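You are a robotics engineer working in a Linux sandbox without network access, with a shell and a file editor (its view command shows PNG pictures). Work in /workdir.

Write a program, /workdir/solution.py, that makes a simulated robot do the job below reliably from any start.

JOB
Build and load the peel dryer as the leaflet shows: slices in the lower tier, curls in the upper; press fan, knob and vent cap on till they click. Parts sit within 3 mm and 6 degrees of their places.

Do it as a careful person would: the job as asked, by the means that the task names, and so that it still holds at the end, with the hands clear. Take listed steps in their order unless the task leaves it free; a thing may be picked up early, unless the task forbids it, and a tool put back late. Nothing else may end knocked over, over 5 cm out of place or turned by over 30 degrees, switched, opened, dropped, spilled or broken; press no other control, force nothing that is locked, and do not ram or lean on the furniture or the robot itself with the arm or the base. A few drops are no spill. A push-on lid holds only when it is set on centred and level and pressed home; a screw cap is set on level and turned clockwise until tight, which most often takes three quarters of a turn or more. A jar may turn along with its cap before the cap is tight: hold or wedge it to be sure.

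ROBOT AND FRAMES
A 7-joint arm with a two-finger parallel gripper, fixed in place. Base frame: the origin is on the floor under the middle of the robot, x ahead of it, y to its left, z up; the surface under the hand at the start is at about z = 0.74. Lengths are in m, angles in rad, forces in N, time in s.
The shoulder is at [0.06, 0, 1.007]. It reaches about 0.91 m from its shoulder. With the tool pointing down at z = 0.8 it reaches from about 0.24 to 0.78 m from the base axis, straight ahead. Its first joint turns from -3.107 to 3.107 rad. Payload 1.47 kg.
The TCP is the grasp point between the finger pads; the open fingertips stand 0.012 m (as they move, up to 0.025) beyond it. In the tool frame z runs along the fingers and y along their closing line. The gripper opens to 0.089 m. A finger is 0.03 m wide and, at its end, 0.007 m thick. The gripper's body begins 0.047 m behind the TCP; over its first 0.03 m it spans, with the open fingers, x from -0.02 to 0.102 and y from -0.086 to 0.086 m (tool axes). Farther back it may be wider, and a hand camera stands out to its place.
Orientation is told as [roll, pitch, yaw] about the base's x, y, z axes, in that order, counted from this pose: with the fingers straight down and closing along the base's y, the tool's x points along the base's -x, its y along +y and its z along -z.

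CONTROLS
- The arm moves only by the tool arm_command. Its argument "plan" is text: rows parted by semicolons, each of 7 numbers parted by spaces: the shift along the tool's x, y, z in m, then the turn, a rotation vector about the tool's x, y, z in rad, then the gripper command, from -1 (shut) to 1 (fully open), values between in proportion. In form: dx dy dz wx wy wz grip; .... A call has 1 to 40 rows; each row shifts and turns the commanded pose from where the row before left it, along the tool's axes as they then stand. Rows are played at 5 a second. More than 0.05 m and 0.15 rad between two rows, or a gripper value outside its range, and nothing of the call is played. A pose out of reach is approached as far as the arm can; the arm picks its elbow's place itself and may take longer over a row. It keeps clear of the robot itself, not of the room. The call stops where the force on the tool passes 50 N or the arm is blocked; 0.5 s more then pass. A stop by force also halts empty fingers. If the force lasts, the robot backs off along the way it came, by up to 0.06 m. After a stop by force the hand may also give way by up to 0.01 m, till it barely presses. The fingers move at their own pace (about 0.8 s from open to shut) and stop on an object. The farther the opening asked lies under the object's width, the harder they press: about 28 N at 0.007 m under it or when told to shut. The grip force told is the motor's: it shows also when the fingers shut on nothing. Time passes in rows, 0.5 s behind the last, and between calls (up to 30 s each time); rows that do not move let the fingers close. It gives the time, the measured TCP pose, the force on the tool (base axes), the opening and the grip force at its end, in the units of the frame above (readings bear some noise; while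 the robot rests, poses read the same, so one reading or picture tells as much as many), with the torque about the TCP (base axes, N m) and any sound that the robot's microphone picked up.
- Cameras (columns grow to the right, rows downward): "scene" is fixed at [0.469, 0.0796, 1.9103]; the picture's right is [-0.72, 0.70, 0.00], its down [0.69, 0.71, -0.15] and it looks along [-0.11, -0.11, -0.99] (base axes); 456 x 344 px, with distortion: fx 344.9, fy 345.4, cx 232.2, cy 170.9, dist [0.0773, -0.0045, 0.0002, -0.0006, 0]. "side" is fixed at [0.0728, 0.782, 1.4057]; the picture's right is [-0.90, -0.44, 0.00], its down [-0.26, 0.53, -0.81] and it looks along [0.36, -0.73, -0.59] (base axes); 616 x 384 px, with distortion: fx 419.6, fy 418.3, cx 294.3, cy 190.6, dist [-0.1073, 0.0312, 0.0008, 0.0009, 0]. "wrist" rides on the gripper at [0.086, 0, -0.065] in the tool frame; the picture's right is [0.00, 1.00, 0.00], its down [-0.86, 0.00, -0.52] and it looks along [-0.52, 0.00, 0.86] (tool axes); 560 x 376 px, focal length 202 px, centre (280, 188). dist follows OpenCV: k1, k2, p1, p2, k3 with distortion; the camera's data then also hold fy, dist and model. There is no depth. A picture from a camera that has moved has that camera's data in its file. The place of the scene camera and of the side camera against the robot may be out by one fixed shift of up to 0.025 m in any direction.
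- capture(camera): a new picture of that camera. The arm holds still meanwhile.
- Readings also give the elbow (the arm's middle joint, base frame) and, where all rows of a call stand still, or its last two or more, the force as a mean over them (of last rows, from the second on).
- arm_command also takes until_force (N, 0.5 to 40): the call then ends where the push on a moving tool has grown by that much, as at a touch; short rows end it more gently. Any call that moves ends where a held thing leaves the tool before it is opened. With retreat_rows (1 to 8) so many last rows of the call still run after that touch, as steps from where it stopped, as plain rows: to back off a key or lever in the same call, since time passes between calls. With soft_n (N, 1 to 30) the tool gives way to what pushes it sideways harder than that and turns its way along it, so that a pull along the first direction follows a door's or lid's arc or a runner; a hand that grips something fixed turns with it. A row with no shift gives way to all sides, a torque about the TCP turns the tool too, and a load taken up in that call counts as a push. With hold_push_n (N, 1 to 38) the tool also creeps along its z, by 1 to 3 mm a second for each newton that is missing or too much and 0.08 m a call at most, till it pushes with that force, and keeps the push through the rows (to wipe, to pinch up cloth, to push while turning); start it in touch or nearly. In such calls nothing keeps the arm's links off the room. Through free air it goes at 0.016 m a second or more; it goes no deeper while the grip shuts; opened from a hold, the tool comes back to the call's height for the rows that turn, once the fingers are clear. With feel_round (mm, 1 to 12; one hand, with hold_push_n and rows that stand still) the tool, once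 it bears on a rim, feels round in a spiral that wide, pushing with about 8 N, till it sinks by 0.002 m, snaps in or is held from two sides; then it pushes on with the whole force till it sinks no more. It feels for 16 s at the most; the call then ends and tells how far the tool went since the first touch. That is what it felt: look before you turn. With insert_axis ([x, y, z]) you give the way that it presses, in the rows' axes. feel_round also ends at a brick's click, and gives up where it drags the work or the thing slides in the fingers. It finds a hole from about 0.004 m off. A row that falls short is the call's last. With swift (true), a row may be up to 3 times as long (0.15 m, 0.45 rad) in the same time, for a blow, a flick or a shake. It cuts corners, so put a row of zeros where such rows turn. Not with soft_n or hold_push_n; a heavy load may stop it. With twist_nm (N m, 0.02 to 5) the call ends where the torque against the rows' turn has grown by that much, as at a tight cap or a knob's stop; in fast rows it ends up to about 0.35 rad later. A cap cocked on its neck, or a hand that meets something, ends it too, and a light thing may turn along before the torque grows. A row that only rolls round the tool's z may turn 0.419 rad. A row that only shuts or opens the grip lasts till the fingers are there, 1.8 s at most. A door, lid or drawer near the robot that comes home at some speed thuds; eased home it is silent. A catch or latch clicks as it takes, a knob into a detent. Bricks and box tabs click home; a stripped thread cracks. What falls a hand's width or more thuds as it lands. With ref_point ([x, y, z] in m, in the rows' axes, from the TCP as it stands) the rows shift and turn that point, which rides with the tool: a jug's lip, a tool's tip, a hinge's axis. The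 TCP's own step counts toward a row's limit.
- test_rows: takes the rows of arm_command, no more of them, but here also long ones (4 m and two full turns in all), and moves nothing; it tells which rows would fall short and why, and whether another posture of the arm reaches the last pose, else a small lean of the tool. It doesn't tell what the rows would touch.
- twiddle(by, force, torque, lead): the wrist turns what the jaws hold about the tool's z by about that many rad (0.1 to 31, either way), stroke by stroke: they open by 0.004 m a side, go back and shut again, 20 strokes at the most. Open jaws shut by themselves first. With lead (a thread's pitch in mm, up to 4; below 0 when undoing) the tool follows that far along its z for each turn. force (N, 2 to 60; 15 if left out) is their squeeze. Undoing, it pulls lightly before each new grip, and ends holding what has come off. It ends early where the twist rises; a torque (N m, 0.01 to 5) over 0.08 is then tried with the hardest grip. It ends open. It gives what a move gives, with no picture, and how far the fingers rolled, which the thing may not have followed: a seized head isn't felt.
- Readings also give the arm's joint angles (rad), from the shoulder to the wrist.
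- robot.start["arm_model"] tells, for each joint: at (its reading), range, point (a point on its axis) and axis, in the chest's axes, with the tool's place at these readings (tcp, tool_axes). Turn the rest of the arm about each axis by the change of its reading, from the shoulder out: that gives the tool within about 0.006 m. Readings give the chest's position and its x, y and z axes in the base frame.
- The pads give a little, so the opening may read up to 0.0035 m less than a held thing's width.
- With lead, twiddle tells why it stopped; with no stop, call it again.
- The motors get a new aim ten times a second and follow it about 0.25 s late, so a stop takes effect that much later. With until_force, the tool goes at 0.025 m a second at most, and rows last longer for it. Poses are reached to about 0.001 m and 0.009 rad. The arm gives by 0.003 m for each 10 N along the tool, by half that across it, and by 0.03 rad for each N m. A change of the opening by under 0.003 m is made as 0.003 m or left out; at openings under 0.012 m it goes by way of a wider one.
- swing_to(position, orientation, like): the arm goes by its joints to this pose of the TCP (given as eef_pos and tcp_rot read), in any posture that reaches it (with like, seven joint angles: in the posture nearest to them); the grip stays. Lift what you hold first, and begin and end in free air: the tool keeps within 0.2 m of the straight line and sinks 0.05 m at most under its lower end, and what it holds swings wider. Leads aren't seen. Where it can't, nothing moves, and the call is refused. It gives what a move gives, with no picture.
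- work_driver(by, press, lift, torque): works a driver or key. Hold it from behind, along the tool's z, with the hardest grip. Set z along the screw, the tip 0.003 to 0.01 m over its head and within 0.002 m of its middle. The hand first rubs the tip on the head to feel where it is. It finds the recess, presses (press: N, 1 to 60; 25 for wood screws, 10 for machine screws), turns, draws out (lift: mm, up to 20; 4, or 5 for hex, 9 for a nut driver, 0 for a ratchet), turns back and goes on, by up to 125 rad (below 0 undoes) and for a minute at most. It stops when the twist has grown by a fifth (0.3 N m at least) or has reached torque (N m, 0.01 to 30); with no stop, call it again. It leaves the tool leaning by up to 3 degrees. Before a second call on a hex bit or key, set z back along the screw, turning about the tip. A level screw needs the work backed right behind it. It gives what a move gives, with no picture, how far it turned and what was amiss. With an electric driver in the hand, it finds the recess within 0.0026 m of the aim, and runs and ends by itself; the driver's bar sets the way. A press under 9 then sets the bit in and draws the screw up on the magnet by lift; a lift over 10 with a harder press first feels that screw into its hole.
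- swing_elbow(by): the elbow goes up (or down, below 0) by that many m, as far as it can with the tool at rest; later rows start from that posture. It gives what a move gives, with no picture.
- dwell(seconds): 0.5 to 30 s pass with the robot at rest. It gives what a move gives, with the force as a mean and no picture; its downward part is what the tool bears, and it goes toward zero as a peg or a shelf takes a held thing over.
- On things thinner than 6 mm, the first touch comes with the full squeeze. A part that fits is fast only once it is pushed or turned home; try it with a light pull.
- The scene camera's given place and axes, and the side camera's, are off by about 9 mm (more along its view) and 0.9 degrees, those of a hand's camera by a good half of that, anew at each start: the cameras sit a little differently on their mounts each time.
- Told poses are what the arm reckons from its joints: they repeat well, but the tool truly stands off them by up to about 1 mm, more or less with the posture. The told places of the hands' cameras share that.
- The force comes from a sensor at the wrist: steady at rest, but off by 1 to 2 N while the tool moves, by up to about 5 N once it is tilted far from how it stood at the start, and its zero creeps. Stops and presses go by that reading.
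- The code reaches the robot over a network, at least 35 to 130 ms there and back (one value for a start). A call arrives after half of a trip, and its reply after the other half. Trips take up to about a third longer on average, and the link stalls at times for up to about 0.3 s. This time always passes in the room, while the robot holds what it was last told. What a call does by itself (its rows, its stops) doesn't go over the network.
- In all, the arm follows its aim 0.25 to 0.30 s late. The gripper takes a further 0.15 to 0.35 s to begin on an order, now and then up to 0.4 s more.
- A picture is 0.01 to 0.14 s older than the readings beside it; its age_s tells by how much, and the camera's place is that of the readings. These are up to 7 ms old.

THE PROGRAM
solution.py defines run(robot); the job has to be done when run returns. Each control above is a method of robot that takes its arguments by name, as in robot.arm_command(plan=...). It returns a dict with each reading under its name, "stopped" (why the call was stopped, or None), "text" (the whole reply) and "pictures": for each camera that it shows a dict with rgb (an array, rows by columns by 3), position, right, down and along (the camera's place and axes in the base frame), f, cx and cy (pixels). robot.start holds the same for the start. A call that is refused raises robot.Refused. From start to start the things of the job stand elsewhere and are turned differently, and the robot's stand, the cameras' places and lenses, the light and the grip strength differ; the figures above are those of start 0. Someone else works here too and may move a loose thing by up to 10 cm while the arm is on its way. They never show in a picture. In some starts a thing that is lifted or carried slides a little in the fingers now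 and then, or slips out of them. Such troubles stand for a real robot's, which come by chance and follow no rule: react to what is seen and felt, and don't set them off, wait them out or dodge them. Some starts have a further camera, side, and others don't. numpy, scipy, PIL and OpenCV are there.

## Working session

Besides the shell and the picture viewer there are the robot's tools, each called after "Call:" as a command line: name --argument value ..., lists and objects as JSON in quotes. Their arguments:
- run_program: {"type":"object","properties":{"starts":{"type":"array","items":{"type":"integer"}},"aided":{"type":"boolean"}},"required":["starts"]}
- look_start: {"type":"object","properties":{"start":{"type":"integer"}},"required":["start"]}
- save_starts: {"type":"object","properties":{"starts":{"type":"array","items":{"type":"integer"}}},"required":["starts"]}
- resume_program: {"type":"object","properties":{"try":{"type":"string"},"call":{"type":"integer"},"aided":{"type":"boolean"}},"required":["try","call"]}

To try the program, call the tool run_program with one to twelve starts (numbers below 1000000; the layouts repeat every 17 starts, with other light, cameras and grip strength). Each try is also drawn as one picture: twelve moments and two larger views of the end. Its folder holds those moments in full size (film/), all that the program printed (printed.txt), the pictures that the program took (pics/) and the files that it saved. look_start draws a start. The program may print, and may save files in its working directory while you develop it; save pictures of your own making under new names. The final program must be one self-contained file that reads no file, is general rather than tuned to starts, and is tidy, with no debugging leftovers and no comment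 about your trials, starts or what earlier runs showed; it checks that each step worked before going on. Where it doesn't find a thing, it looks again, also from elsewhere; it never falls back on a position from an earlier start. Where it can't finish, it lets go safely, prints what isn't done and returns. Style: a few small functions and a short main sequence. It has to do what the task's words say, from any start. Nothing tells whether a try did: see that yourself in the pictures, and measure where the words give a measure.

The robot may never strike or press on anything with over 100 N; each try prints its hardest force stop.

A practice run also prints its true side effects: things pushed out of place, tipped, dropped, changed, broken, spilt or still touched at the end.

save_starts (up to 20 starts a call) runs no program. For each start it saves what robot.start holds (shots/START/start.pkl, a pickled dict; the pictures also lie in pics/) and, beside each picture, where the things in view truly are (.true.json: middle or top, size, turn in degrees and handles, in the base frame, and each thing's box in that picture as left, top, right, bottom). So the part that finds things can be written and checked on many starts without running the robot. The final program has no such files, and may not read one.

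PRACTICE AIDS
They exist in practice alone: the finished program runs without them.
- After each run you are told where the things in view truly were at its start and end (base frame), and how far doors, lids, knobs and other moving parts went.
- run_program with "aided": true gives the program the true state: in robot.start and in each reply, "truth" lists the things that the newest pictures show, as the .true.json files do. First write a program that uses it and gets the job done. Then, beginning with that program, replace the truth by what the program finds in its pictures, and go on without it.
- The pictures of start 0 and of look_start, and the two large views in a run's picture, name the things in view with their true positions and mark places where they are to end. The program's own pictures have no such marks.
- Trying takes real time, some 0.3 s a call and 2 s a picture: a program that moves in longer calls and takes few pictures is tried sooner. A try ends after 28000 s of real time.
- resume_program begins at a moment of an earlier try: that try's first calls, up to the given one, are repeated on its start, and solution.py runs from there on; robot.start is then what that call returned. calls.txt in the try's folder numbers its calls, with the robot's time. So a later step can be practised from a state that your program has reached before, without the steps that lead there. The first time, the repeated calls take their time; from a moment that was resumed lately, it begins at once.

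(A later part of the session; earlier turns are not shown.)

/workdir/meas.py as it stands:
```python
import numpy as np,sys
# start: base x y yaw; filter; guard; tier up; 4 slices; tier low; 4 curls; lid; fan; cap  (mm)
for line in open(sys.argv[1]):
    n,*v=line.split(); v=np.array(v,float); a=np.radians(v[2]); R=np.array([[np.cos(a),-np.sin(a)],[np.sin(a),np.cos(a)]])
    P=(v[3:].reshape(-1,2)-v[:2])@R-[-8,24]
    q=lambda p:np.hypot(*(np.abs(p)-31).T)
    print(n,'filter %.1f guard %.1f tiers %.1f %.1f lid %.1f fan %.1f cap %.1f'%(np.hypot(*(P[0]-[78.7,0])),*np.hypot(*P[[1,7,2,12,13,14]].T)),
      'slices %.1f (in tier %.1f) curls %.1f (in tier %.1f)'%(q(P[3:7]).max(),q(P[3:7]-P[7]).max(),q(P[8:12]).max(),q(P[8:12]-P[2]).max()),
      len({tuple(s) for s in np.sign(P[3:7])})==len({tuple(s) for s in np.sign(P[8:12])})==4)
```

```bash
cd /workdir; cmp solution.py old/final_e.py
cat > m068.txt <<'E'
219 513 -91 -91 536 -161 537 -83 535 -82 568 -114 505 -52 505 -113 568 -53 536 -83 566 -114 567 -51 503 -112 504 -51 534 -82 537 -83 534 -82
220 474 -81 -95 491 -153 499 -75 498 -77 527 -112 532 -49 470 -42 465 -104 499 -77 469 -44 525 -112 464 -106 531 -50 496 -78 499 -76 496 -78
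221 439 -30 -88 466 -99 463 -21 464 -22 495 -52 493 10 431 8 434 -55 463 -22 496 -51 492 10 431 8 434 -54 463 -21 463 -21 463 -21
222 403 353 -45 469 320 414 375 416 376 415 420 458 374 414 330 371 375 415 376 372 376 414 331 415 420 460 375 416 377 414 375 416 377
223 530 6 -92 551 -65 555 14 554 12 586 42 584 -20 520 -17 523 45 554 13 587 42 524 44 522 -17 584 -19 553 13 554 13 553 13
224 422 18 -89 449 -52 446 26 447 27 415 -5 477 57 478 -3 415 57 447 26 417 -5 477 58 478 -4 415 57 446 28 446 27 446 28
225 392 277 128 330 318 377 255 378 256 373 211 384 299 422 250 335 260 378 255 384 300 423 250 373 212 334 261 378 256 378 256 378 256
226 372 324 -43 440 294 382 348 383 347 382 391 428 349 384 302 340 346 384 347 383 302 381 392 426 348 338 346 382 348 383 347 382 348
227 485 -35 -90 509 -105 509 -27 509 -28 538 -59 538 3 477 3 477 -59 508 -28 477 3 539 -59 541 4 478 -60 509 -27 509 -27 509 -27
228 428 373 -40 497 346 437 395 438 396 394 392 482 399 435 440 442 352 438 396 394 392 435 440 440 351 481 399 437 396 437 396 437 396
230 524 59 -90 547 -11 548 67 548 67 515 35 579 97 579 36 516 97 548 67 578 36 578 98 517 36 516 97 548 67 548 67 548 67
E
python meas.py m068.txt; awk '{printf "%s:%.1f%s ",$1,$2-p,substr($4,1,1); p=$2}' runs/068_start229/calls.txt | sed -E 's/[0-9]+:[0-9.]+d ([0-9]+):[0-9.]+c/P\1/g' | cut -c1-3800; echo; grep -v 'arm_command$\|swing_to$\|dwell$\|capture$' runs/068_start229/calls.txt | head
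```

```text
219 filter 1.1 guard 0.4 tiers 1.2 2.6 lid 3.4 fan 0.4 cap 3.4 slices 1.7 (in tier 1.6) curls 3.2 (in tier 0.8) True
220 filter 0.9 guard 0.4 tiers 1.9 2.0 lid 3.9 fan 1.0 cap 3.9 slices 3.3 (in tier 1.6) curls 3.7 (in tier 1.8) True
221 filter 1.0 guard 0.3 tiers 0.9 1.5 lid 0.3 fan 0.3 cap 0.3 slices 2.1 (in tier 1.3) curls 1.4 (in tier 1.9) True
222 filter 1.0 guard 0.7 tiers 0.8 1.7 lid 2.2 fan 0.7 cap 2.2 slices 1.8 (in tier 2.4) curls 1.9 (in tier 2.3) True
223 filter 0.7 guard 1.1 tiers 0.3 1.2 lid 1.3 fan 0.3 cap 1.3 slices 2.2 (in tier 1.9) curls 1.3 (in tier 1.1) True
224 filter 1.8 guard 0.4 tiers 1.2 1.3 lid 1.6 fan 0.6 cap 1.6 slices 1.2 (in tier 1.6) curls 1.6 (in tier 0.8) True
225 filter 0.4 guard 1.4 tiers 0.9 0.1 lid 0.1 fan 0.1 cap 0.1 slices 1.4 (in tier 0.8) curls 1.6 (in tier 1.6) True
226 filter 0.7 guard 1.1 tiers 1.5 0.5 lid 1.1 fan 0.5 cap 1.1 slices 1.7 (in tier 1.9) curls 1.6 (in tier 1.9) True
227 filter 0.7 guard 0.0 tiers 1.4 1.0 lid 0.0 fan 0.0 cap 0.0 slices 2.2 (in tier 1.0) curls 2.0 (in tier 1.4) True
228 filter 0.6 guard 1.6 tiers 0.9 0.9 lid 0.6 fan 0.6 cap 0.6 slices 1.7 (in tier 0.9) curls 2.2 (in tier 2.3) True
230 filter 1.2 guard 0.0 tiers 0.0 0.0 lid 0.0 fan 0.0 cap 0.0 slices 2.2 (in tier 2.2) curls 1.4 (in tier 1.4) True
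1:3.6s P3 4:2.7s P6 7:1.8s P9 10:2.2s P12 13:1.5s P15 16:2.6s P18 19:4.1s P21 22:2.5s P24 25:2.7s P27 28:2.5s P30 31:32.0s P33 34:3.6a 35:1.7s P37 38:1.1s 39:3.4a 40:1.8a 41:1.2a 42:8.6a 43:1.4s P45 46:1.9a P48 49:3.8a 50:3.6a 51:0.8a 52:1.2a 53:3.1a 54:1.4a 55:2.2a 56:1.0a 57:2.2a 58:3.6a 59:0.9a 60:1.6a 61:1.8a 62:1.4a 63:2.0a 64:3.9s 65:2.3a 66:4.1a 67:1.0a 68:1.0a 69:1.1a 70:1.0a 71:1.0a 72:1.0a 73:1.0a 74:1.0a 75:1.2a 76:1.0a 77:1.2a 78:1.2a 79:1.1a 80:1.0a 81:1.0a 82:1.2a 83:1.2a 84:1.0a 85:1.2a 86:1.0a 87:4.0a 88:2.2a 89:2.0a 90:2.2s P92 93:1.3s P95 96:2.5s P98 99:1.8s P101 102:1.3s P104 105:2.1s P107 108:2.5s P110 111:13.0s P113 114:3.1s P116 117:3.2s P119 120:32.8s P122 123:3.4a 124:1.8s P126 127:1.2s 128:3.6a 129:1.8a 130:1.2a 131:9.3a 132:8.6a 133:2.4a 134:0.8s P136 137:3.3a P139 140:3.7a 141:5.8a 142:1.0a 143:1.2a 144:3.2a 145:1.2a 146:2.4a 147:1.0a 148:1.5a 149:3.0a 150:0.8a 151:1.6a 152:1.8a 153:1.4a 154:1.6a 155:2.4s 156:2.1a 157:3.2a 158:1.0a 159:1.2a 160:1.0a 161:1.0a 162:1.0a 163:1.0a 164:1.0a 165:1.0a 166:0.9a 167:1.0a 168:1.0a 169:1.2a 170:1.0a 171:1.0a 172:1.2a 173:1.0a 174:1.0a 175:1.2a 176:1.0a 177:1.1a 178:4.0a 179:2.0a 180:2.0a 181:2.4s P183 184:2.0s P186 187:2.7a 188:2.3s 189:2.3a 190:3.2a 191:1.0a 192:1.2a 193:1.0a 194:0.9a 195:1.0a 196:1.0a 197:1.0a 198:1.0a 199:1.0a 200:1.0a 201:1.0a 202:1.0a 203:1.0a 204:0.9a 205:1.0a 206:1.2a 207:1.0a 208:1.0a 209:1.0a 210:1.2a 211:1.0a 212:4.2a 213:2.1a 214:2.0a 215:2.4s P217 218:1.3s P220 221:3.2s P223 224:1.8s P226 227:1.4s P229 230:2.1s P232 233:2.6s P235 236:14.2s P238 239:3.1s P241 242:3.4s P244 245:32.6s P247 248:3.2a 249:1.3s P251 252:1.2s 253:3.3a 254:1.8a 255:1.2a 256:9.5a 257:8.6a 258:2.2a 259:0.8s P261 262:3.2a P264 265:3.8a 266:5.0a 267:1.0a 268:1.1a 269:3.2a 270:1.4a 271:2.4a 272:1.0a 273:1.4a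 274:3.4a 275:0.8a 276:1.6a 277:1.8a 278:1.4a 279:1.8a 280:2.3s 281:2.2a 282:4.4a 283:1.0a 284:1.0a 285:1.2a 286:0.9a 287:1.0a 288:1.0a 289:1.0a 290:1.0a 291:1.0a 292:1.2a 293:1.2a 294:1.2a 295:1.2a 296:1.0a 297:1.1a 298:1.0a 299:1.0a 300:1.2a 301:1.0a 302:1.2a 303:1.2a 304:4.3a 305:2.4a 306:2.0a 307:2.3s P309 310:1.2s P312 313:3.4s P315 316:1.9s P318 319:2.1s P321 322:1.4s P324 325:2.6s P327 328:11.8s P330 331:3.2s P333 334:3.2s P336 337:36.2s P339 340:3.1a 341:2.0s P343 344:1.1s 345:3.4a 346:1.7a 347:1.2a 348:9.7a 349:8.6a 350:8.4a 351:2.1s 352:0.7s 353:1.6s P355 356:1.5a P358 359:1.4a 360:1.2a 361:6.2a 362:1.2a 363:4.0a 364:1.4a 365:2.8a 366:1.0a 367:4.0a 368:0.8a 369:0.8a 370:1.8a 371:1.8a 372:1.4a 373:1.2a 374:1.8a 375:1.3a 376:1.6s P378 379:2.0s P381 382:3.5s P384 385:1.8s P387 388:1.4s P390 391:1.3s P393 394:1.7s P396 397:11.7s P399 400:3.3a 401:1.4a 402:1.8a 403:1.4a 404:1.5s P406 407:1.2s P409 410:2.0s P412 413:3.9s P415 416:2.6s P418 419:2.2s P421 422:1.5s P424 425:2.5s P427 428:12.5s P430 431:3.1s P433 434:3.1s P436 437:32.6s P439 440:3.0a 441:1.4a 442:1.8a 443:1.4a 444:1.6s P446 447:1.3s P449 450:2.2s P452 453:3.0a 454:1.1s P456 457:1.0s 458:3.6a 459:1.8a 460:1.2a 461:2.3a 462:0.8s P464 465:2.7a P467 468:3.7a 469:6.0a 470:1.0a 471:1.1a 472:2.3a 473:1.4a 474:3.1a 475:0.9s P477 478:2.7a P480 481:3.7a 482:6.0a 483:1.0a 484:1.2a 485:3.1a 486:1.4a 487:2.0a 488:1.0a 489:1.4a 490:2.7a 491:0.8s P493 494:2.7a P496 497:3.7a 498:6.1a 499:0.8a 500:1.5a 501:1.4a 502:2.9a 503:0.8s P505 506:2.6a P508 509:3.8a 510:5.8a 511:1.0a 512:1.2a 513:1.4a 514:3.0a 515:1.0s P517 518:2.7a P520 521:3.7a 522:6.2a 523:1.0a 524:1.2a 525:1.1a 526:1.6a 527:2.9a 528:1.0s P530 531:2.7a P533 534:3.7a 535:5.9a 536:1.0a 537:1.2a 538:3.2a 539:1.4a 540:2.0a 541:1.0a 542:1.4a 543:4.0a 544:0.9s 545:2.2a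 546:1.8a 547:1.6a 548:1.3a 549:2.9s P551 552:3.2s P554 555:3.2s P557 558:32.9s P560 561:1.2s P563 564:1.9s P566 567:2.8a 568:1.3s P570 571:0.9s 572:3.6a 573:1.6a 574:1.2a 575:4.6a 576:0.9s P578 5
```

View /workdir/runs/068_start229/film.png

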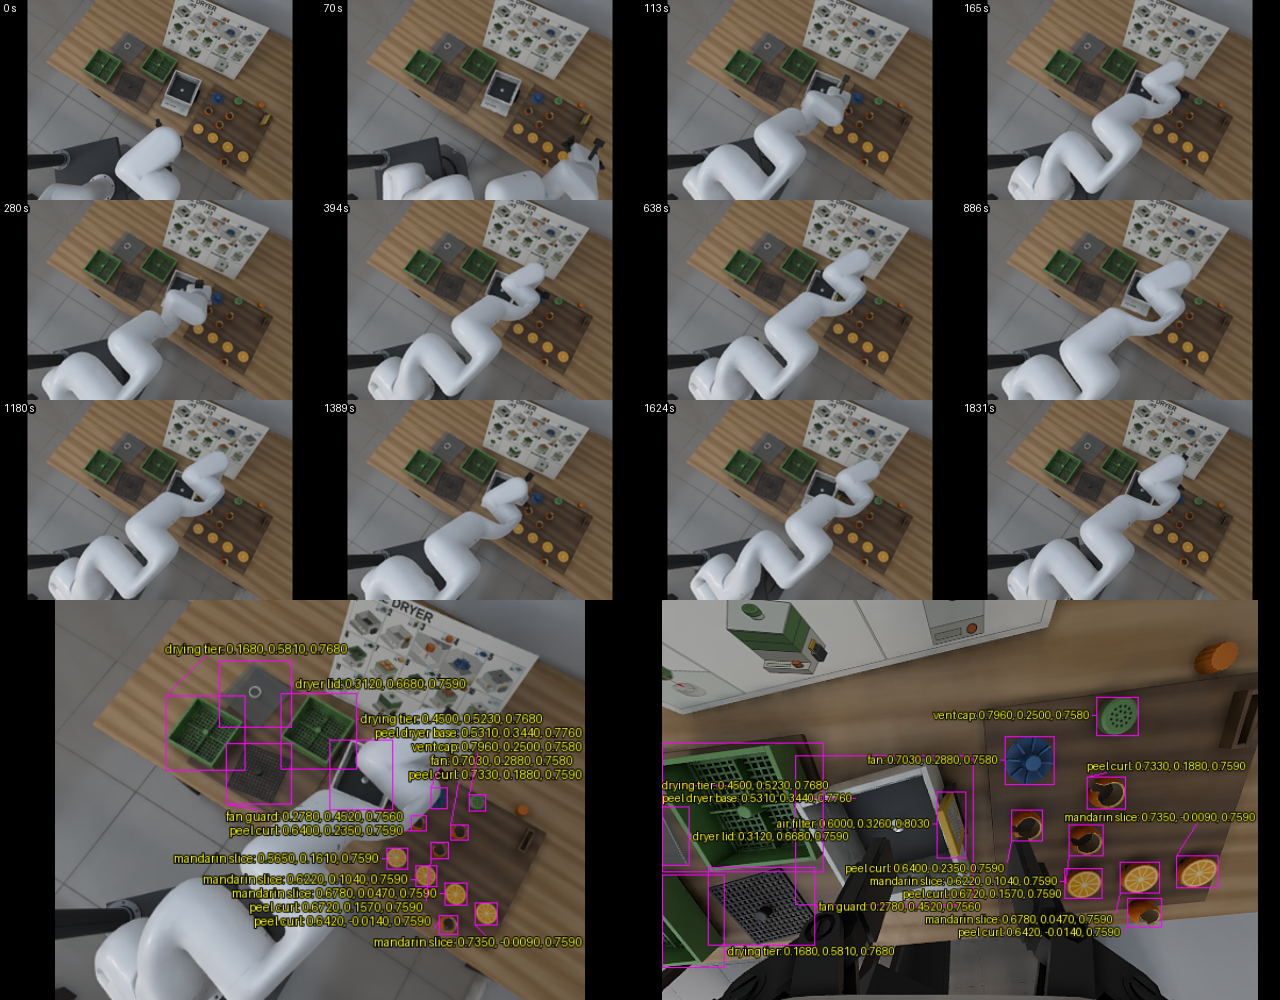

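```bash
cd /workdir && ls && wc -l src/*.py && cat src/g_job.py
```

```text
arm0.py
bench_at.py
build.sh
cal.pkl
cal0.pkl
cal3.pkl
cals.pkl
data.py
debug.py
dev.py
drops.py
e1.py
e2.py
e3.py
e4.py
e5.py
e6.py
e7.py
ed.py
edge.py
ev.py
ev2.py
exp_head.py
fdrop.py
head_x.py
hunts.py
insp.py
kin.py
last.sh
leaf.py
leaf054.txt
lib.py
log.txt
m046.txt
m054.txt
m058.txt
m068.txt
m1.py
m3.py
m5.py
meas.py
mkcal.py
montage.py
mv.py
o.png
o2.png
old
pics
prof.py
r5.py
replay.py
resume.py
resume2.py
resume3.py
runs
shots
show.py
slides.py
solution.py
src
stack.py
start0
step.sh
survey.pkl
t.py
t1.py
t10.py
t11.py
t12.py
t13.py
t2.py
t20.py
t21.py
t22.pkl
t22.py
t23.py
t24.py
t25.py
t26.py
t27.py
t28.py
t29.py
t3.py
t30.py
t31.py
t32.py
t4.py
t5.py
t6.py
t7.py
t8.py
t9.py
unaided.py
undefined.py
v
v1.py
v2.py
v3.py
v4.py
wr.py
x.py
x0.py
x2.py
x3.py
x_sq.py
x_t.py
z.py
  179 src/a_geo.py
  194 src/b_kinds.py
  203 src/c_vision.py
   31 src/d_world.py
  146 src/e_arm.py
  233 src/f_bench.py
  511 src/g_job.py
 1497 total


# ---------------------------------------------------------------- planning

HOVER = 14
TRIES = 6


def grip_pose(grip, spin, lean, offset, rise):
    """The hand's pose on a part, with the fingers' low corner at the wanted height."""
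    corner = np.copysign(min(15 * np.cos(lean), 1.5 / np.tan(abs(lean) + 1e-6)), lean)
    return (pose(yaw=spin) @ pose(corner + offset, 0, grip.tips + rise, pitch=lean)
            @ pose(-np.copysign(15, lean), 0, fingertip(grip.width)))


def spread(grip, taking):
    """The opening with which the fingers come to a part or leave it."""
    return grip.width + ((10 if grip.soft else 16) if taking else (4.5 if grip.soft else 9))


def top_view(kind, hand):
    return hand @ pose(50, 0, 200 if kind.radius > 50 else 150)


def seat_view(kind, hand):
    return pose(z=80 if kind.radius > 50 else 60) @ hand @ pose(30)


def crowding(points, poses, solids):
    """A cost that grows as the hand comes near to things."""
    room = min(clearance(apply(T, points), solids) for T in poses)
    return np.inf if room < 0.2 else 6 / min(room, 12) - 0.5


def awkwardness(hand):
    """A cost for leaning the hand and for turning its camera toward the robot."""
    lean = np.arccos(min(hand[2, 2], 1))
    return lean * (5 + 2 * lean) + 0.3 * (1 + np.cos(numbers(hand)[5] - bearing(hand))) if lean < 1.25 else np.inf


def plan_seat(bench, step, seats, grip, held, but=None):
    """The cost, and the seat turned as it suits the hand, for a part that sits in the hand at held."""
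    points, solids = hand_points(spread(grip, False)), bench.obstacles(but)

    def hand(seat):
        return bench.base @ seat @ pose(z=step.fall) @ inv(held)

    def extra(seat, limit):
        T = hand(seat)
        cost = crowding(points, [T, pose(z=15) @ T, T @ pose(z=25)], solids)
        return cost if cost < limit and bench.arm.reaches(T, seat_view(step.kind, T)) else np.inf

    return cheapest([(awkwardness(hand(seat @ turn)), seat @ turn) for seat in seats for turn in step.kind.turns], extra)


def grounded(hand, points):
    """Whether the gripper, behind its fingers, comes down to the bench."""
    return apply(hand, points[points[:, 2] > 10])[:, 2].min() < TABLE + 13


def rests(kind, held, points):
    """Poses of the hand that stand its part on the table under the origin, each with a cost for the part's tilt."""
    tilt, side = np.arccos(min(held[2, 2], 1)), np.arctan2(held[1, 2], held[0, 2])
    for lean in np.linspace(0, tilt, int(tilt / 0.06) + 2):
        hand = pose(pitch=-lean) @ pose(yaw=-side)
        hand = pose(*-(hand @ held)[:2, 3], TABLE - apply(hand @ held, kind.bounds)[:, 2].min()) @ hand
        if lean < 1.25 and not grounded(hand, points):
            yield 30 * (tilt - lean) + np.clip(TABLE - apply(hand, points)[:, 2].min(), 0, 12) / 3, hand


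def plan_grip(bench, step, seats, part, steady, rough=False):
    """The hand's pose on the part that serves best to take it and to seat it, or else to right it.

    If rough, the part is taken to lie level where that leaves a way to grip it.
    """
    grip, at, onward = GRIPS[part.kind], levelled(part.pose) if rough else part.pose, {}
    floor = box(-2000, 2000, -2000, 2000, 0, TABLE - 8 if at[2, 2] > 0.99 else apply(at, part.kind.bounds)[:, 2].min() - 1)
    points, solids = hand_points(spread(grip, True)), np.array(bench.obstacles(but=part) + [floor])

    def then(held):
        righting = 25 + min(cost + awkwardness(hand) for cost, hand in rests(step.kind, held, points))
        return min(righting, plan_seat(bench, step, seats, grip, held, part)[0]) if part.kind is step.kind else righting

    def extra(choice, limit):
        T = at @ grip_pose(grip, *choice)
        way = [T, T @ pose(z=20), T @ pose(z=45), pose(z=50) @ T, pose(z=90) @ T] + [top_view(part.kind, T)] * (not steady)
        shape = (choice[0] * bool(part.kind.period), *choice[1:])
        if onward.get(shape, 0) > limit or grounded(T, points) or not bench.arm.reaches(*way[::2], way[-1]):
            return np.inf
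        cost = crowding(points, way, solids)
        if cost < limit and shape not in onward:
            onward[shape] = then(inv(grip_pose(grip, *shape)) @ part.kind.upright)
        return cost + onward.get(shape, np.inf)

    def cost(choice):
        T = at @ grip_pose(grip, *choice)
        repeats = sum((T[:3, 1] @ other[:3, 1]) ** 2 for other in bench.tried if distance(T, other) < 30)
        hiding = bool(part.kind.period) * sin(2 * choice[0]) ** 2
        return awkwardness(T) + 0.5 * choice[3] + steady * angle(T, bench.arm.hand) + (6 if grip.soft else 2) * repeats + hiding

    leans = radians([0, 10, 20, 30, 37, 44, 50, 56, 62, -10, -20, -27, -35, -44, -54])
    offsets = grip.offsets + grip.corners if at[2, 2] < 0.95 else grip.offsets
    choice = cheapest([(cost(choice), choice) for choice in product(grip.spins, leans, offsets, (0, 2))], extra)[1]
    if choice is None and rough and part.pose[2, 2] < 0.95:
        return plan_grip(bench, step, seats, part, steady)
    if choice is None:
        raise Trouble(f"there is no way to grip the {part.kind.name}")
    return at @ grip_pose(grip, *choice)


def by_merit(bench, kind, spots):
    """Spots for a part, the best first: roomy, near, easy to reach and not tried before."""
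    solids = np.array(bench.obstacles())

    def drawback(spot):
        room = clearance(apply(spot, [[0, 0, 12]]), solids, kind.radius + 70)
        used = sum(apart(spot, T) < 40 for T in bench.tried)
        return apart(spot, bench.arm.hand) / 200 + abs(norm(spot[:2, 3]) - 580) / 80 - room / 15 + 2 * used

    return sorted(spots, key=drawback)


def plan_rest(bench):
    """The hand's pose that holds its part over a free spot, as upright as the hand allows."""
    kind, points, solids, spots = bench.held.kind, bench.bulk(), np.array(bench.obstacles()), []
    for spot in by_merit(bench, kind, bench.spots):
        spots += [spot] * all(apart(spot, other) > 60 for other in spots)
    options = [(cost + 0.5 * rank, pose(*spot[:2, 3], yaw=yaw) @ hand) for cost, hand in rests(kind, bench.held.pose, points)
               for rank, spot in enumerate(spots[:5]) for yaw in np.arange(12) * pi / 6]

    def extra(T, _):
        return crowding(points, [T, T @ pose(z=25)], solids) if bench.arm.reaches(T, pose(z=40) @ T) else np.inf

    hand = cheapest([(cost + awkwardness(T), T) for cost, T in options], extra)[1]
    if hand is None:
        raise Trouble(f"there is no place to set the {kind.name} down")
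    return pose(z=TABLE + 21 - apply(hand, points)[:, 2].min()) @ hand


# ---------------------------------------------------------------- sliding

def reach_down(bench, tips, opening, shift=pose()):
    """Brings the fingers over the one of these fingertip poses that leaves most room, shifted too. Returns the hand's pose there."""
    points, solids, hands = hand_points(opening), np.array(bench.obstacles()), [T @ pose(z=fingertip(opening)) for T in tips]

    def extra(T, _):
        way = [T, shift @ T, pose(z=70) @ T, pose(z=60) @ shift @ T]
        within = bench.arm.reaches(*way[2:]) and all(bench.arm.joints_for(low, bend=0.45) is not None for low in way[:2])
        return crowding(points, way, solids) if within and not grounded(T, points) else np.inf

    hand = cheapest([(awkwardness(T), T) for T in hands], extra)[1]
    if hand is None:
        raise Trouble("the fingers cannot reach the part")
    bench.arm.grip(opening)
    bench.travel(pose(z=70) @ hand)
    return hand


def slide(bench, tips, opening, shift):
    """Sets the fingers lightly on a part, in one of these fingertip poses, and draws it along by the shift."""
    arm, hand = bench.arm, reach_down(bench, tips, opening, shift)
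    arm.move(hand, 4, until_force=3)
    if distance(arm.hand, hand) < 8 and not arm.move(pose(z=-8) @ hand, 0.3, until_force=2):
        arm.move(shift @ arm.aim, max(0.4, apart(shift, pose()) / 39), hold_push_n=2, insert_axis=arm.downward())
        arm.aim = arm.hand
    arm.move(pose(z=60) @ arm.aim, 5)
    arm.grip(60)


def coax(bench, thing, seat, attempt):
    """Slides a piece of food to its seat, the fingers turned anew each time; a slice that is far off is tipped, to pass the grid."""
    height, place = thing.kind.bounds[:, 2].max(), bench.base @ seat
    top, shift = pose(*apply(thing.pose, [0, 0, height / 2]) + [0, 0, height / 2 + 4]), pose(*(place - thing.pose)[:2, 3])
    if thing.kind is SLICE and apart(thing.pose, place) > 4 and attempt % 3:
        side = top @ pose(yaw=numbers(bench.base)[5] + np.arctan2(seat[1, 3], seat[0, 3]) + 1.1 * (-1) ** attempt) @ pose(16)
        slide(bench, [side @ pose(pitch=0.12) @ pose(-15, yaw=yaw) for yaw in (0, pi)], 0, shift)
    else:
        slide(bench, [top @ pose(yaw=1.1 * attempt + yaw) for yaw in (0, pi)], 14, shift)


def draw_out(bench, step):
    """Slides a part that cannot be gripped where it lies some way toward the other parts' places, and looks for it there."""
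    parts = [thing for thing in bench.listed(step.forms) if thing.pose[2, 3] < TABLE + 20]
    if not parts:
        return
    bench.loose.remove(parts[0])
    points, solids = apply(parts[0].pose, parts[0].kind.bounds), np.array(bench.obstacles())
    at = pose(*points[:, :2].mean(axis=0), TABLE)
    top = at @ pose(z=points[:, 2].max() + 4 - TABLE, yaw=bearing(at))
    tips = [top @ pose(-5 * (lean > 0.9), pitch=lean, yaw=yaw) @ pose(-7 if quarter % 2 else -15, yaw=quarter * pi / 2)
            for lean, yaw, quarter in product((0.1, 0.3, 0.5, 0.7, 0.8, 0.88, 0.95, 1.1), np.arange(24) * pi / 12, range(4))]
    headings = {0.4 * round(np.arctan2(*(spot - at)[1::-1, 3]) / 0.4) for spot in bench.spots if apart(spot, at) > 50}
    for end in by_merit(bench, step.kind, [at @ pose(60 * cos(heading), 60 * sin(heading)) for heading in headings]):
        with suppress(Trouble):
            if all(clearance(apply(T, points), solids) > -2 for T in between(pose(), end @ inv(at), 10)):
                slide(bench, tips, 0, end @ inv(at))
                bench.hunt(step.forms, pose(z=30) @ end)
                return


# ---------------------------------------------------------------- taking

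def choose(bench, step, seats):
    """The part of the step's kind to take next, and the hand's pose on it; None if there is none."""
    for part in sorted(bench.listed(step.forms), key=lambda thing: (thing.score < 0.6, apart(thing.pose, bench.base))):
        with suppress(Trouble):
            return part, plan_grip(bench, step, seats, part, 0, rough=True)
    return None, None


def find(bench, step, seats):
    """Goes to look down on a part of the step's kind. Returns the part and the picture."""
    searches = [lambda: bench.survey(step.forms), lambda: bench.hunt(step.forms, bench.base @ step.seats[0] @ pose(z=50)),
                lambda: bench.recheck(step.forms, bench.listed(step.forms)), lambda: draw_out(bench, step)]
    for _ in range(10):
        part, hand = choose(bench, step, seats)
        if part is None and not searches:
            break
        if part is None:
            searches.pop(0)()
            continue
        bench.travel(top_view(part.kind, hand))
        view = bench.look()
        bench.refresh([view], 150)
        for thing in [thing for thing in bench.loose if thing.kind is part.kind and apart(thing.pose, part.pose) < 15]:
            if thing.score > SURE:
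                return thing, view
            bench.loose.remove(thing)
    raise Trouble(f"no {step.kind.name} was found that can be gripped")


def measure(bench, step, seats, part, top):
    """Looks at the part from where the fingers will come at it. Returns the hand's pose on it."""
    views, hand = [top.behind(bench.dryer())], plan_grip(bench, step, seats, part, 1, rough=True)
    for _ in range(3):
        bench.travel(hand @ pose(z=45))
        views.append(bench.look().behind(bench.dryer()))
        part.pose = settle(part.kind, part.pose, views, (0, -4, 4), TRUST, (0.35, 0.7)).pose
        if support(part.kind, part.pose, views[-1:]) < 0.35:
            bench.recheck(step.forms, [part])
            raise Trouble(f"the {part.kind.name} is not where it seemed")
        hand = plan_grip(bench, step, seats, part, 3)
        if angle(hand, bench.arm.hand) < 0.3:
            break
    return hand


def close(arm, grip, misses):
    """Shuts the fingers on the part, a little farther for each earlier miss. Returns whether they have it firmly."""
    arm.grip(grip.width - grip.pinch - 0.5 * min(misses, 3))
    return arm.holds(FIRM) and abs(arm.opening - grip.width) < (1.5 if arm.stopped else 4)


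def take(bench, step, seats):
    """Finds a part, grips it and lifts it; if the hold proves weak, the part is put straight back."""
    part, top = find(bench, step, seats)
    arm, grip, part.score = bench.arm, GRIPS[part.kind], 0.5
    arm.grip(spread(grip, True))
    hand = measure(bench, step, seats, part, top)
    bench.travel(hand @ pose(z=35))
    misses = sum(distance(hand, other) < 30 for other in bench.tried)
    bench.tried.append(hand)
    if not arm.move(hand, 2.5, until_force=5):
        arm.move(arm.hand @ pose(z=1.5))
        if distance(arm.hand, hand) > 6:
            raise Trouble(f"the fingers met something on the way to the {part.kind.name}")
    if not close(arm, grip, misses):
        raise Trouble(f"the fingers missed the {part.kind.name}")
    bench.loose.remove(part)
    bench.held, bench.grip = Thing(step.kind, inv(arm.hand) @ part.pose @ part.kind.upright), grip
    if not (arm.play(between(arm.aim, pose(z=10) @ arm.aim, 5)) and arm.holds(FIRM)):
        if arm.holds():
            arm.move(hand, 0.6, until_force=2.5)
            arm.grip(spread(grip, False))
        raise Trouble(f"the {part.kind.name} did not lift")


def let_go(bench):
    arm = bench.arm
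    arm.grip(max(spread(bench.grip, False), arm.opening + 4) if bench.held else arm.opening + 4)
    bench.held = None
    arm.move(arm.aim @ pose(z=25), 5)
    arm.move(pose(z=40) @ arm.aim)


def set_down(bench):
    """Stands what the hand holds on a free spot and takes the hand clear. Returns where the part was let go."""
    arm, held = bench.arm, bench.held
    with suppress(Trouble):
        if held and arm.holds():
            bench.carry(plan_rest(bench))
    with suppress(Trouble):
        if held and arm.holds():
            arm.move(pose(z=TABLE - 3 - apply(arm.aim, bench.bulk())[:, 2].min()) @ arm.aim, 0.6, until_force=2.5)
    spot = arm.hand @ held.pose if held else None
    let_go(bench)
    return spot


def recover(bench, step, trouble):
    """Frees the hand after a mishap, and sees how the part now lies."""
    print(f"Trying again: {trouble}.")
    with suppress(Trouble):
        spot = set_down(bench)
        if spot is not None:
            bench.hunt(step.forms, pose(z=10) @ spot)


# ---------------------------------------------------------------- seating

def standoff(kind, error):
    """How far above their places the points of a part are, given its pose in its seat's frame."""
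    return apply(error, kind.bounds)[:, 2] - kind.bounds[:, 2]


def lower(bench, step, seat, attempt):
    """Leads the held part down into its seat, a little differently at each attempt. Returns whether it went in."""
    arm, kind, place = bench.arm, step.kind, bench.base @ seat
    nudge = pose(*0.6 * np.sqrt(attempt) * np.array([np.cos(2.4 * attempt), np.sin(2.4 * attempt)]))
    corner = nearest_turn(pose(), inv(seat) if kind is FILTER else inv(bench.held.pose) @ pose(yaw=pi / 4 + pi * attempt), kind.period)
    way = [pose(z=step.entry) @ corner @ stage @ inv(corner) for stage in step.way]
    goal = step.fall if step.soft else step.fall - 4
    if kind in (TIER, LID):
        # The joint's play is used to bring the stack back over the housing.
        way[-1] = pose(*np.clip((inv(place) @ bench.footing @ seat)[:2, 3], -0.8, 0.8)) @ way[-1]
    end = pose(*way[-1][:2, 3], goal) if way else pose(z=goal)

    def hand(shift):
        return place @ nudge @ shift @ inv(bench.held.pose)

    def height():
        if kind.radius > 50:
            bench.watch_held(bench.look())
        return standoff(kind, inv(place) @ arm.hand @ bench.held.pose).max()

    if kind is FILTER:
        # The first touch on the pocket tells how far the filter hangs out of the fingers.
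        arm.move(hand(pose(z=6) @ way.pop(0)), 1, until_force=4)
        arm.move(hand(pose(z=-1) @ way[0]), 0.5, until_force=2.5)
        bench.held.pose = inv(arm.hand) @ pose(z=min((hand(way[0]) - arm.hand)[2, 3] + 0.8, 0)) @ arm.hand @ bench.held.pose
    if way:
        all(arm.move(hand(stage), 1, until_force=12) for stage in way)
        if height() > step.entry - 1:
            return False
    else:
        arm.move(hand(pose(z=step.entry + 3)), 2, until_force=3)
    arm.move(hand(end), 0.6, until_force=3)
    if step.clicks and height() > step.entry - 3:
        arm.feel_round()
    if height() > (step.fall + 2.5 if step.soft else step.entry - 2):
        return False
    if step.top and "snap" not in arm.sounds:
        arm.move(pose(z=goal - height()) @ arm.aim, 0.8, until_force=16)
        arm.move(arm.hand)
    return True


def seat_part(bench, step, seats):
    """Carries the held part to a seat, sets it in and lets go."""
    arm = bench.arm

    def hand(height):
        return bench.base @ seat @ pose(z=height) @ inv(bench.held.pose)

    for attempt in range(TRIES):
        seat, was = plan_seat(bench, step, seats, bench.grip, bench.held.pose)[1], bench.base
        if seat is None or bench.grip is not GRIPS[step.kind]:
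            raise Trouble(f"the {step.kind.name} has to be set down and gripped anew")
        bench.carry(seat_view(step.kind, hand(step.fall)))
        above = bench.look()
        bench.watch_held(above)
        bench.track([above])
        if apart(was, bench.base) > 10:
            continue
        arm.move(hand(step.entry + HOVER), 5, until_force=4)
        near = bench.look()
        bench.watch_held(near)
        bench.track([above, near])
        if lower(bench, step, seat, attempt):
            return let_go(bench)
        height = standoff(step.kind, inv(bench.base @ seat) @ arm.hand @ bench.held.pose).min()
        arm.move(pose(z=step.entry + HOVER - height) @ arm.aim, 4)
    raise Trouble(f"the {step.kind.name} does not go in")


def press_home(bench, step):
    """Presses on the part's top with shut fingers, harder by stages. Returns whether it went home."""
    arm = bench.arm
    if "snap" in arm.sounds:
        return True
    bench.built = [thing for thing in bench.built if thing.kind is not step.kind]
    hand = reach_down(bench, [bench.base @ step.seats[0] @ pose(*step.top) @ turn for turn in step.kind.turns], 0)
    arm.move(hand @ pose(z=step.entry + 2), 5, until_force=5)
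    rest, touched = arm.force, not arm.move(hand @ pose(z=-4), 0.8, until_force=4)
    touch = target = arm.hand
    while touched and "snap" not in arm.sounds and (arm.force - rest)[2] < 39 and (hand - target)[2, 3] < 28:
        if not step.clicks and (arm.hand - hand)[2, 3] < 0:
            break
        target = pose(*0.1 * (arm.force - rest)[:2], -1.5) @ target
        touched = arm.move(target, 0.8)
    down = touched and abs(arm.hand - hand)[2, 3] < 2
    arm.move(touch @ pose(z=2), 2)
    arm.move(hand @ pose(z=70), 6)
    arm.grip(60)
    return "snap" in arm.sounds if step.clicks else down


# ---------------------------------------------------------------- checking

def look_over(bench, step):
    """Pictures of the step's seats from two spots; the dryer's place is measured anew in them."""
    middle = bench.base @ np.mean(step.seats, axis=0)
    outline, solids = apply(middle, step.kind.outline[:, :3]), bench.dryer()

    def spots(turn):
        above = pose(*middle[:3, 3], yaw=bearing(bench.base) + pi + turn)
        return [above @ pose(50, 0, 150, pitch=0.2), above @ pose(-35, 0, 120, pitch=0.2)]

    def cost(turn):
        return abs(turn) + 4 * hidden(outline, (spots(turn)[1] @ bench.camera.mount)[:3, 3], solids).mean()

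    for turn in sorted(np.arange(-4, 4) * pi / 4, key=cost):
        views = bench.look_from(spots(turn)) if bench.arm.reaches(*spots(turn)) else []
        if len(views) == 2:
            with suppress(Trouble):
                if step.kind not in (TIER, LID):
                    bench.track(views)
            return [view.behind(bench.dryer()) for view in views]
    raise Trouble("the dryer cannot be looked over")


def inspect(bench, step, tolerance, proud):
    """Counts the parts that stand at most proud above the step's seats as built, others there as loose.

    Returns the food that lies raised, or farther than the tolerance from its seat.
    """
    bench.built = [thing for thing in bench.built if not any(thing.pose is seat for seat in step.seats)]
    kind, views, awry = step.kind, look_over(bench, step), []
    starts = [bench.base @ seat for seat in step.seats] + views[0].search(kind, bench.base @ np.mean(step.seats, axis=0), 75)
    for thing in distinct(settle(kind, T, views, np.arange(0, step.entry + 3, 4), TRUST) for T in starts)[:kind.count]:
        bench.loose = [other for other in bench.loose if other.kind is not kind or distance(other.pose, thing.pose) > 20]
        seat = min(step.seats, key=lambda seat: apart(bench.base @ seat, thing.pose))
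        error = inv(bench.base @ seat) @ thing.pose
        lift = np.abs(standoff(kind, error)).max()
        if step.soft and apart(error, pose()) < 25 and not any(other.pose is seat for other in bench.built):
            level = fit(SEATED[kind], bench.base @ seat @ pose(*error[:2, 3]), views, [3, 3, 0.2, 0.002, 0.002, 0])
            if likeness(kind, level, views, TRUST) > thing.score - 0.12:
                thing.pose, lift = level, 0
            awry += [(thing, seat)] * bool(lift >= 4 or apart(thing.pose, bench.base @ seat) > tolerance)
        elif step.soft or apart(error, pose()) > 8 or lift > proud:
            bench.loose.append(thing)
            continue
        bench.built.append(Thing(kind, seat))
    return awry


def carry_out(bench, step):
    """Does one step of the leaflet, trying again until it is seen, felt or heard to be done."""
    def free():
        return [seat for seat in step.seats if not any(thing.pose is seat for thing in bench.built)]

    bench.arm.sounds, bench.tried, awry, coaxed = "", [], [], 0
    for attempt in range(TRIES * (1 + len(step.seats))):
        try:
            for thing, seat in awry:
                bench.built = [other for other in bench.built if other.pose is not seat]
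                coaxed += 1
                coax(bench, thing, seat, coaxed)
            if free() and not awry:
                take(bench, step, free())
                seat_part(bench, step, free())
            if step.top and press_home(bench, step):
                return bench.built.append(Thing(step.kind, step.seats[0]))
        except Trouble as trouble:
            recover(bench, step, trouble)
        proud = step.entry if step.top and not (step.clicks and attempt % 2) else 4
        awry = inspect(bench, step, min(1.4 + 0.1 * coaxed, 2.6), proud)
        if not (free() or awry or step.top):
            return None
    raise Trouble(f"the {step.kind.name} could not be fitted")


def square_up(bench):
    """Centres the stack, whose joints have play, over the housing: the fingers pinch the cap where it belongs."""
    arm, step = bench.arm, STEPS[-1]
    for _ in range(3):
        look_over(bench, step)
        x, y = (bench.base - bench.footing)[:2, 3]
        if np.hypot(x, y) < 1.3:
            return
        place = (bench.footing @ step.seats[0])[:3, 3]
        hand = reach_down(bench, [pose(*place, yaw=np.arctan2(y, x) + turn) @ pose(z=13) for turn in (-pi / 2, pi / 2)], 52)
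        if arm.move(hand, 3, until_force=3):
            arm.grip(34)
            arm.grip(52)
        arm.move(pose(z=70) @ arm.aim, 5)


def run(robot):
    bench, left = Bench(robot), list(STEPS)
    try:
        bench.begin()
        while left:
            carry_out(bench, left[0])
            left.pop(0)
        square_up(bench)
        print("The dryer is built and loaded.")
    except Trouble as trouble:
        with suppress(Trouble):
            set_down(bench)
        print(f"Stopped: {trouble}. Not done: {', '.join(step.kind.name for step in left) or 'centring the stack'}.")
```

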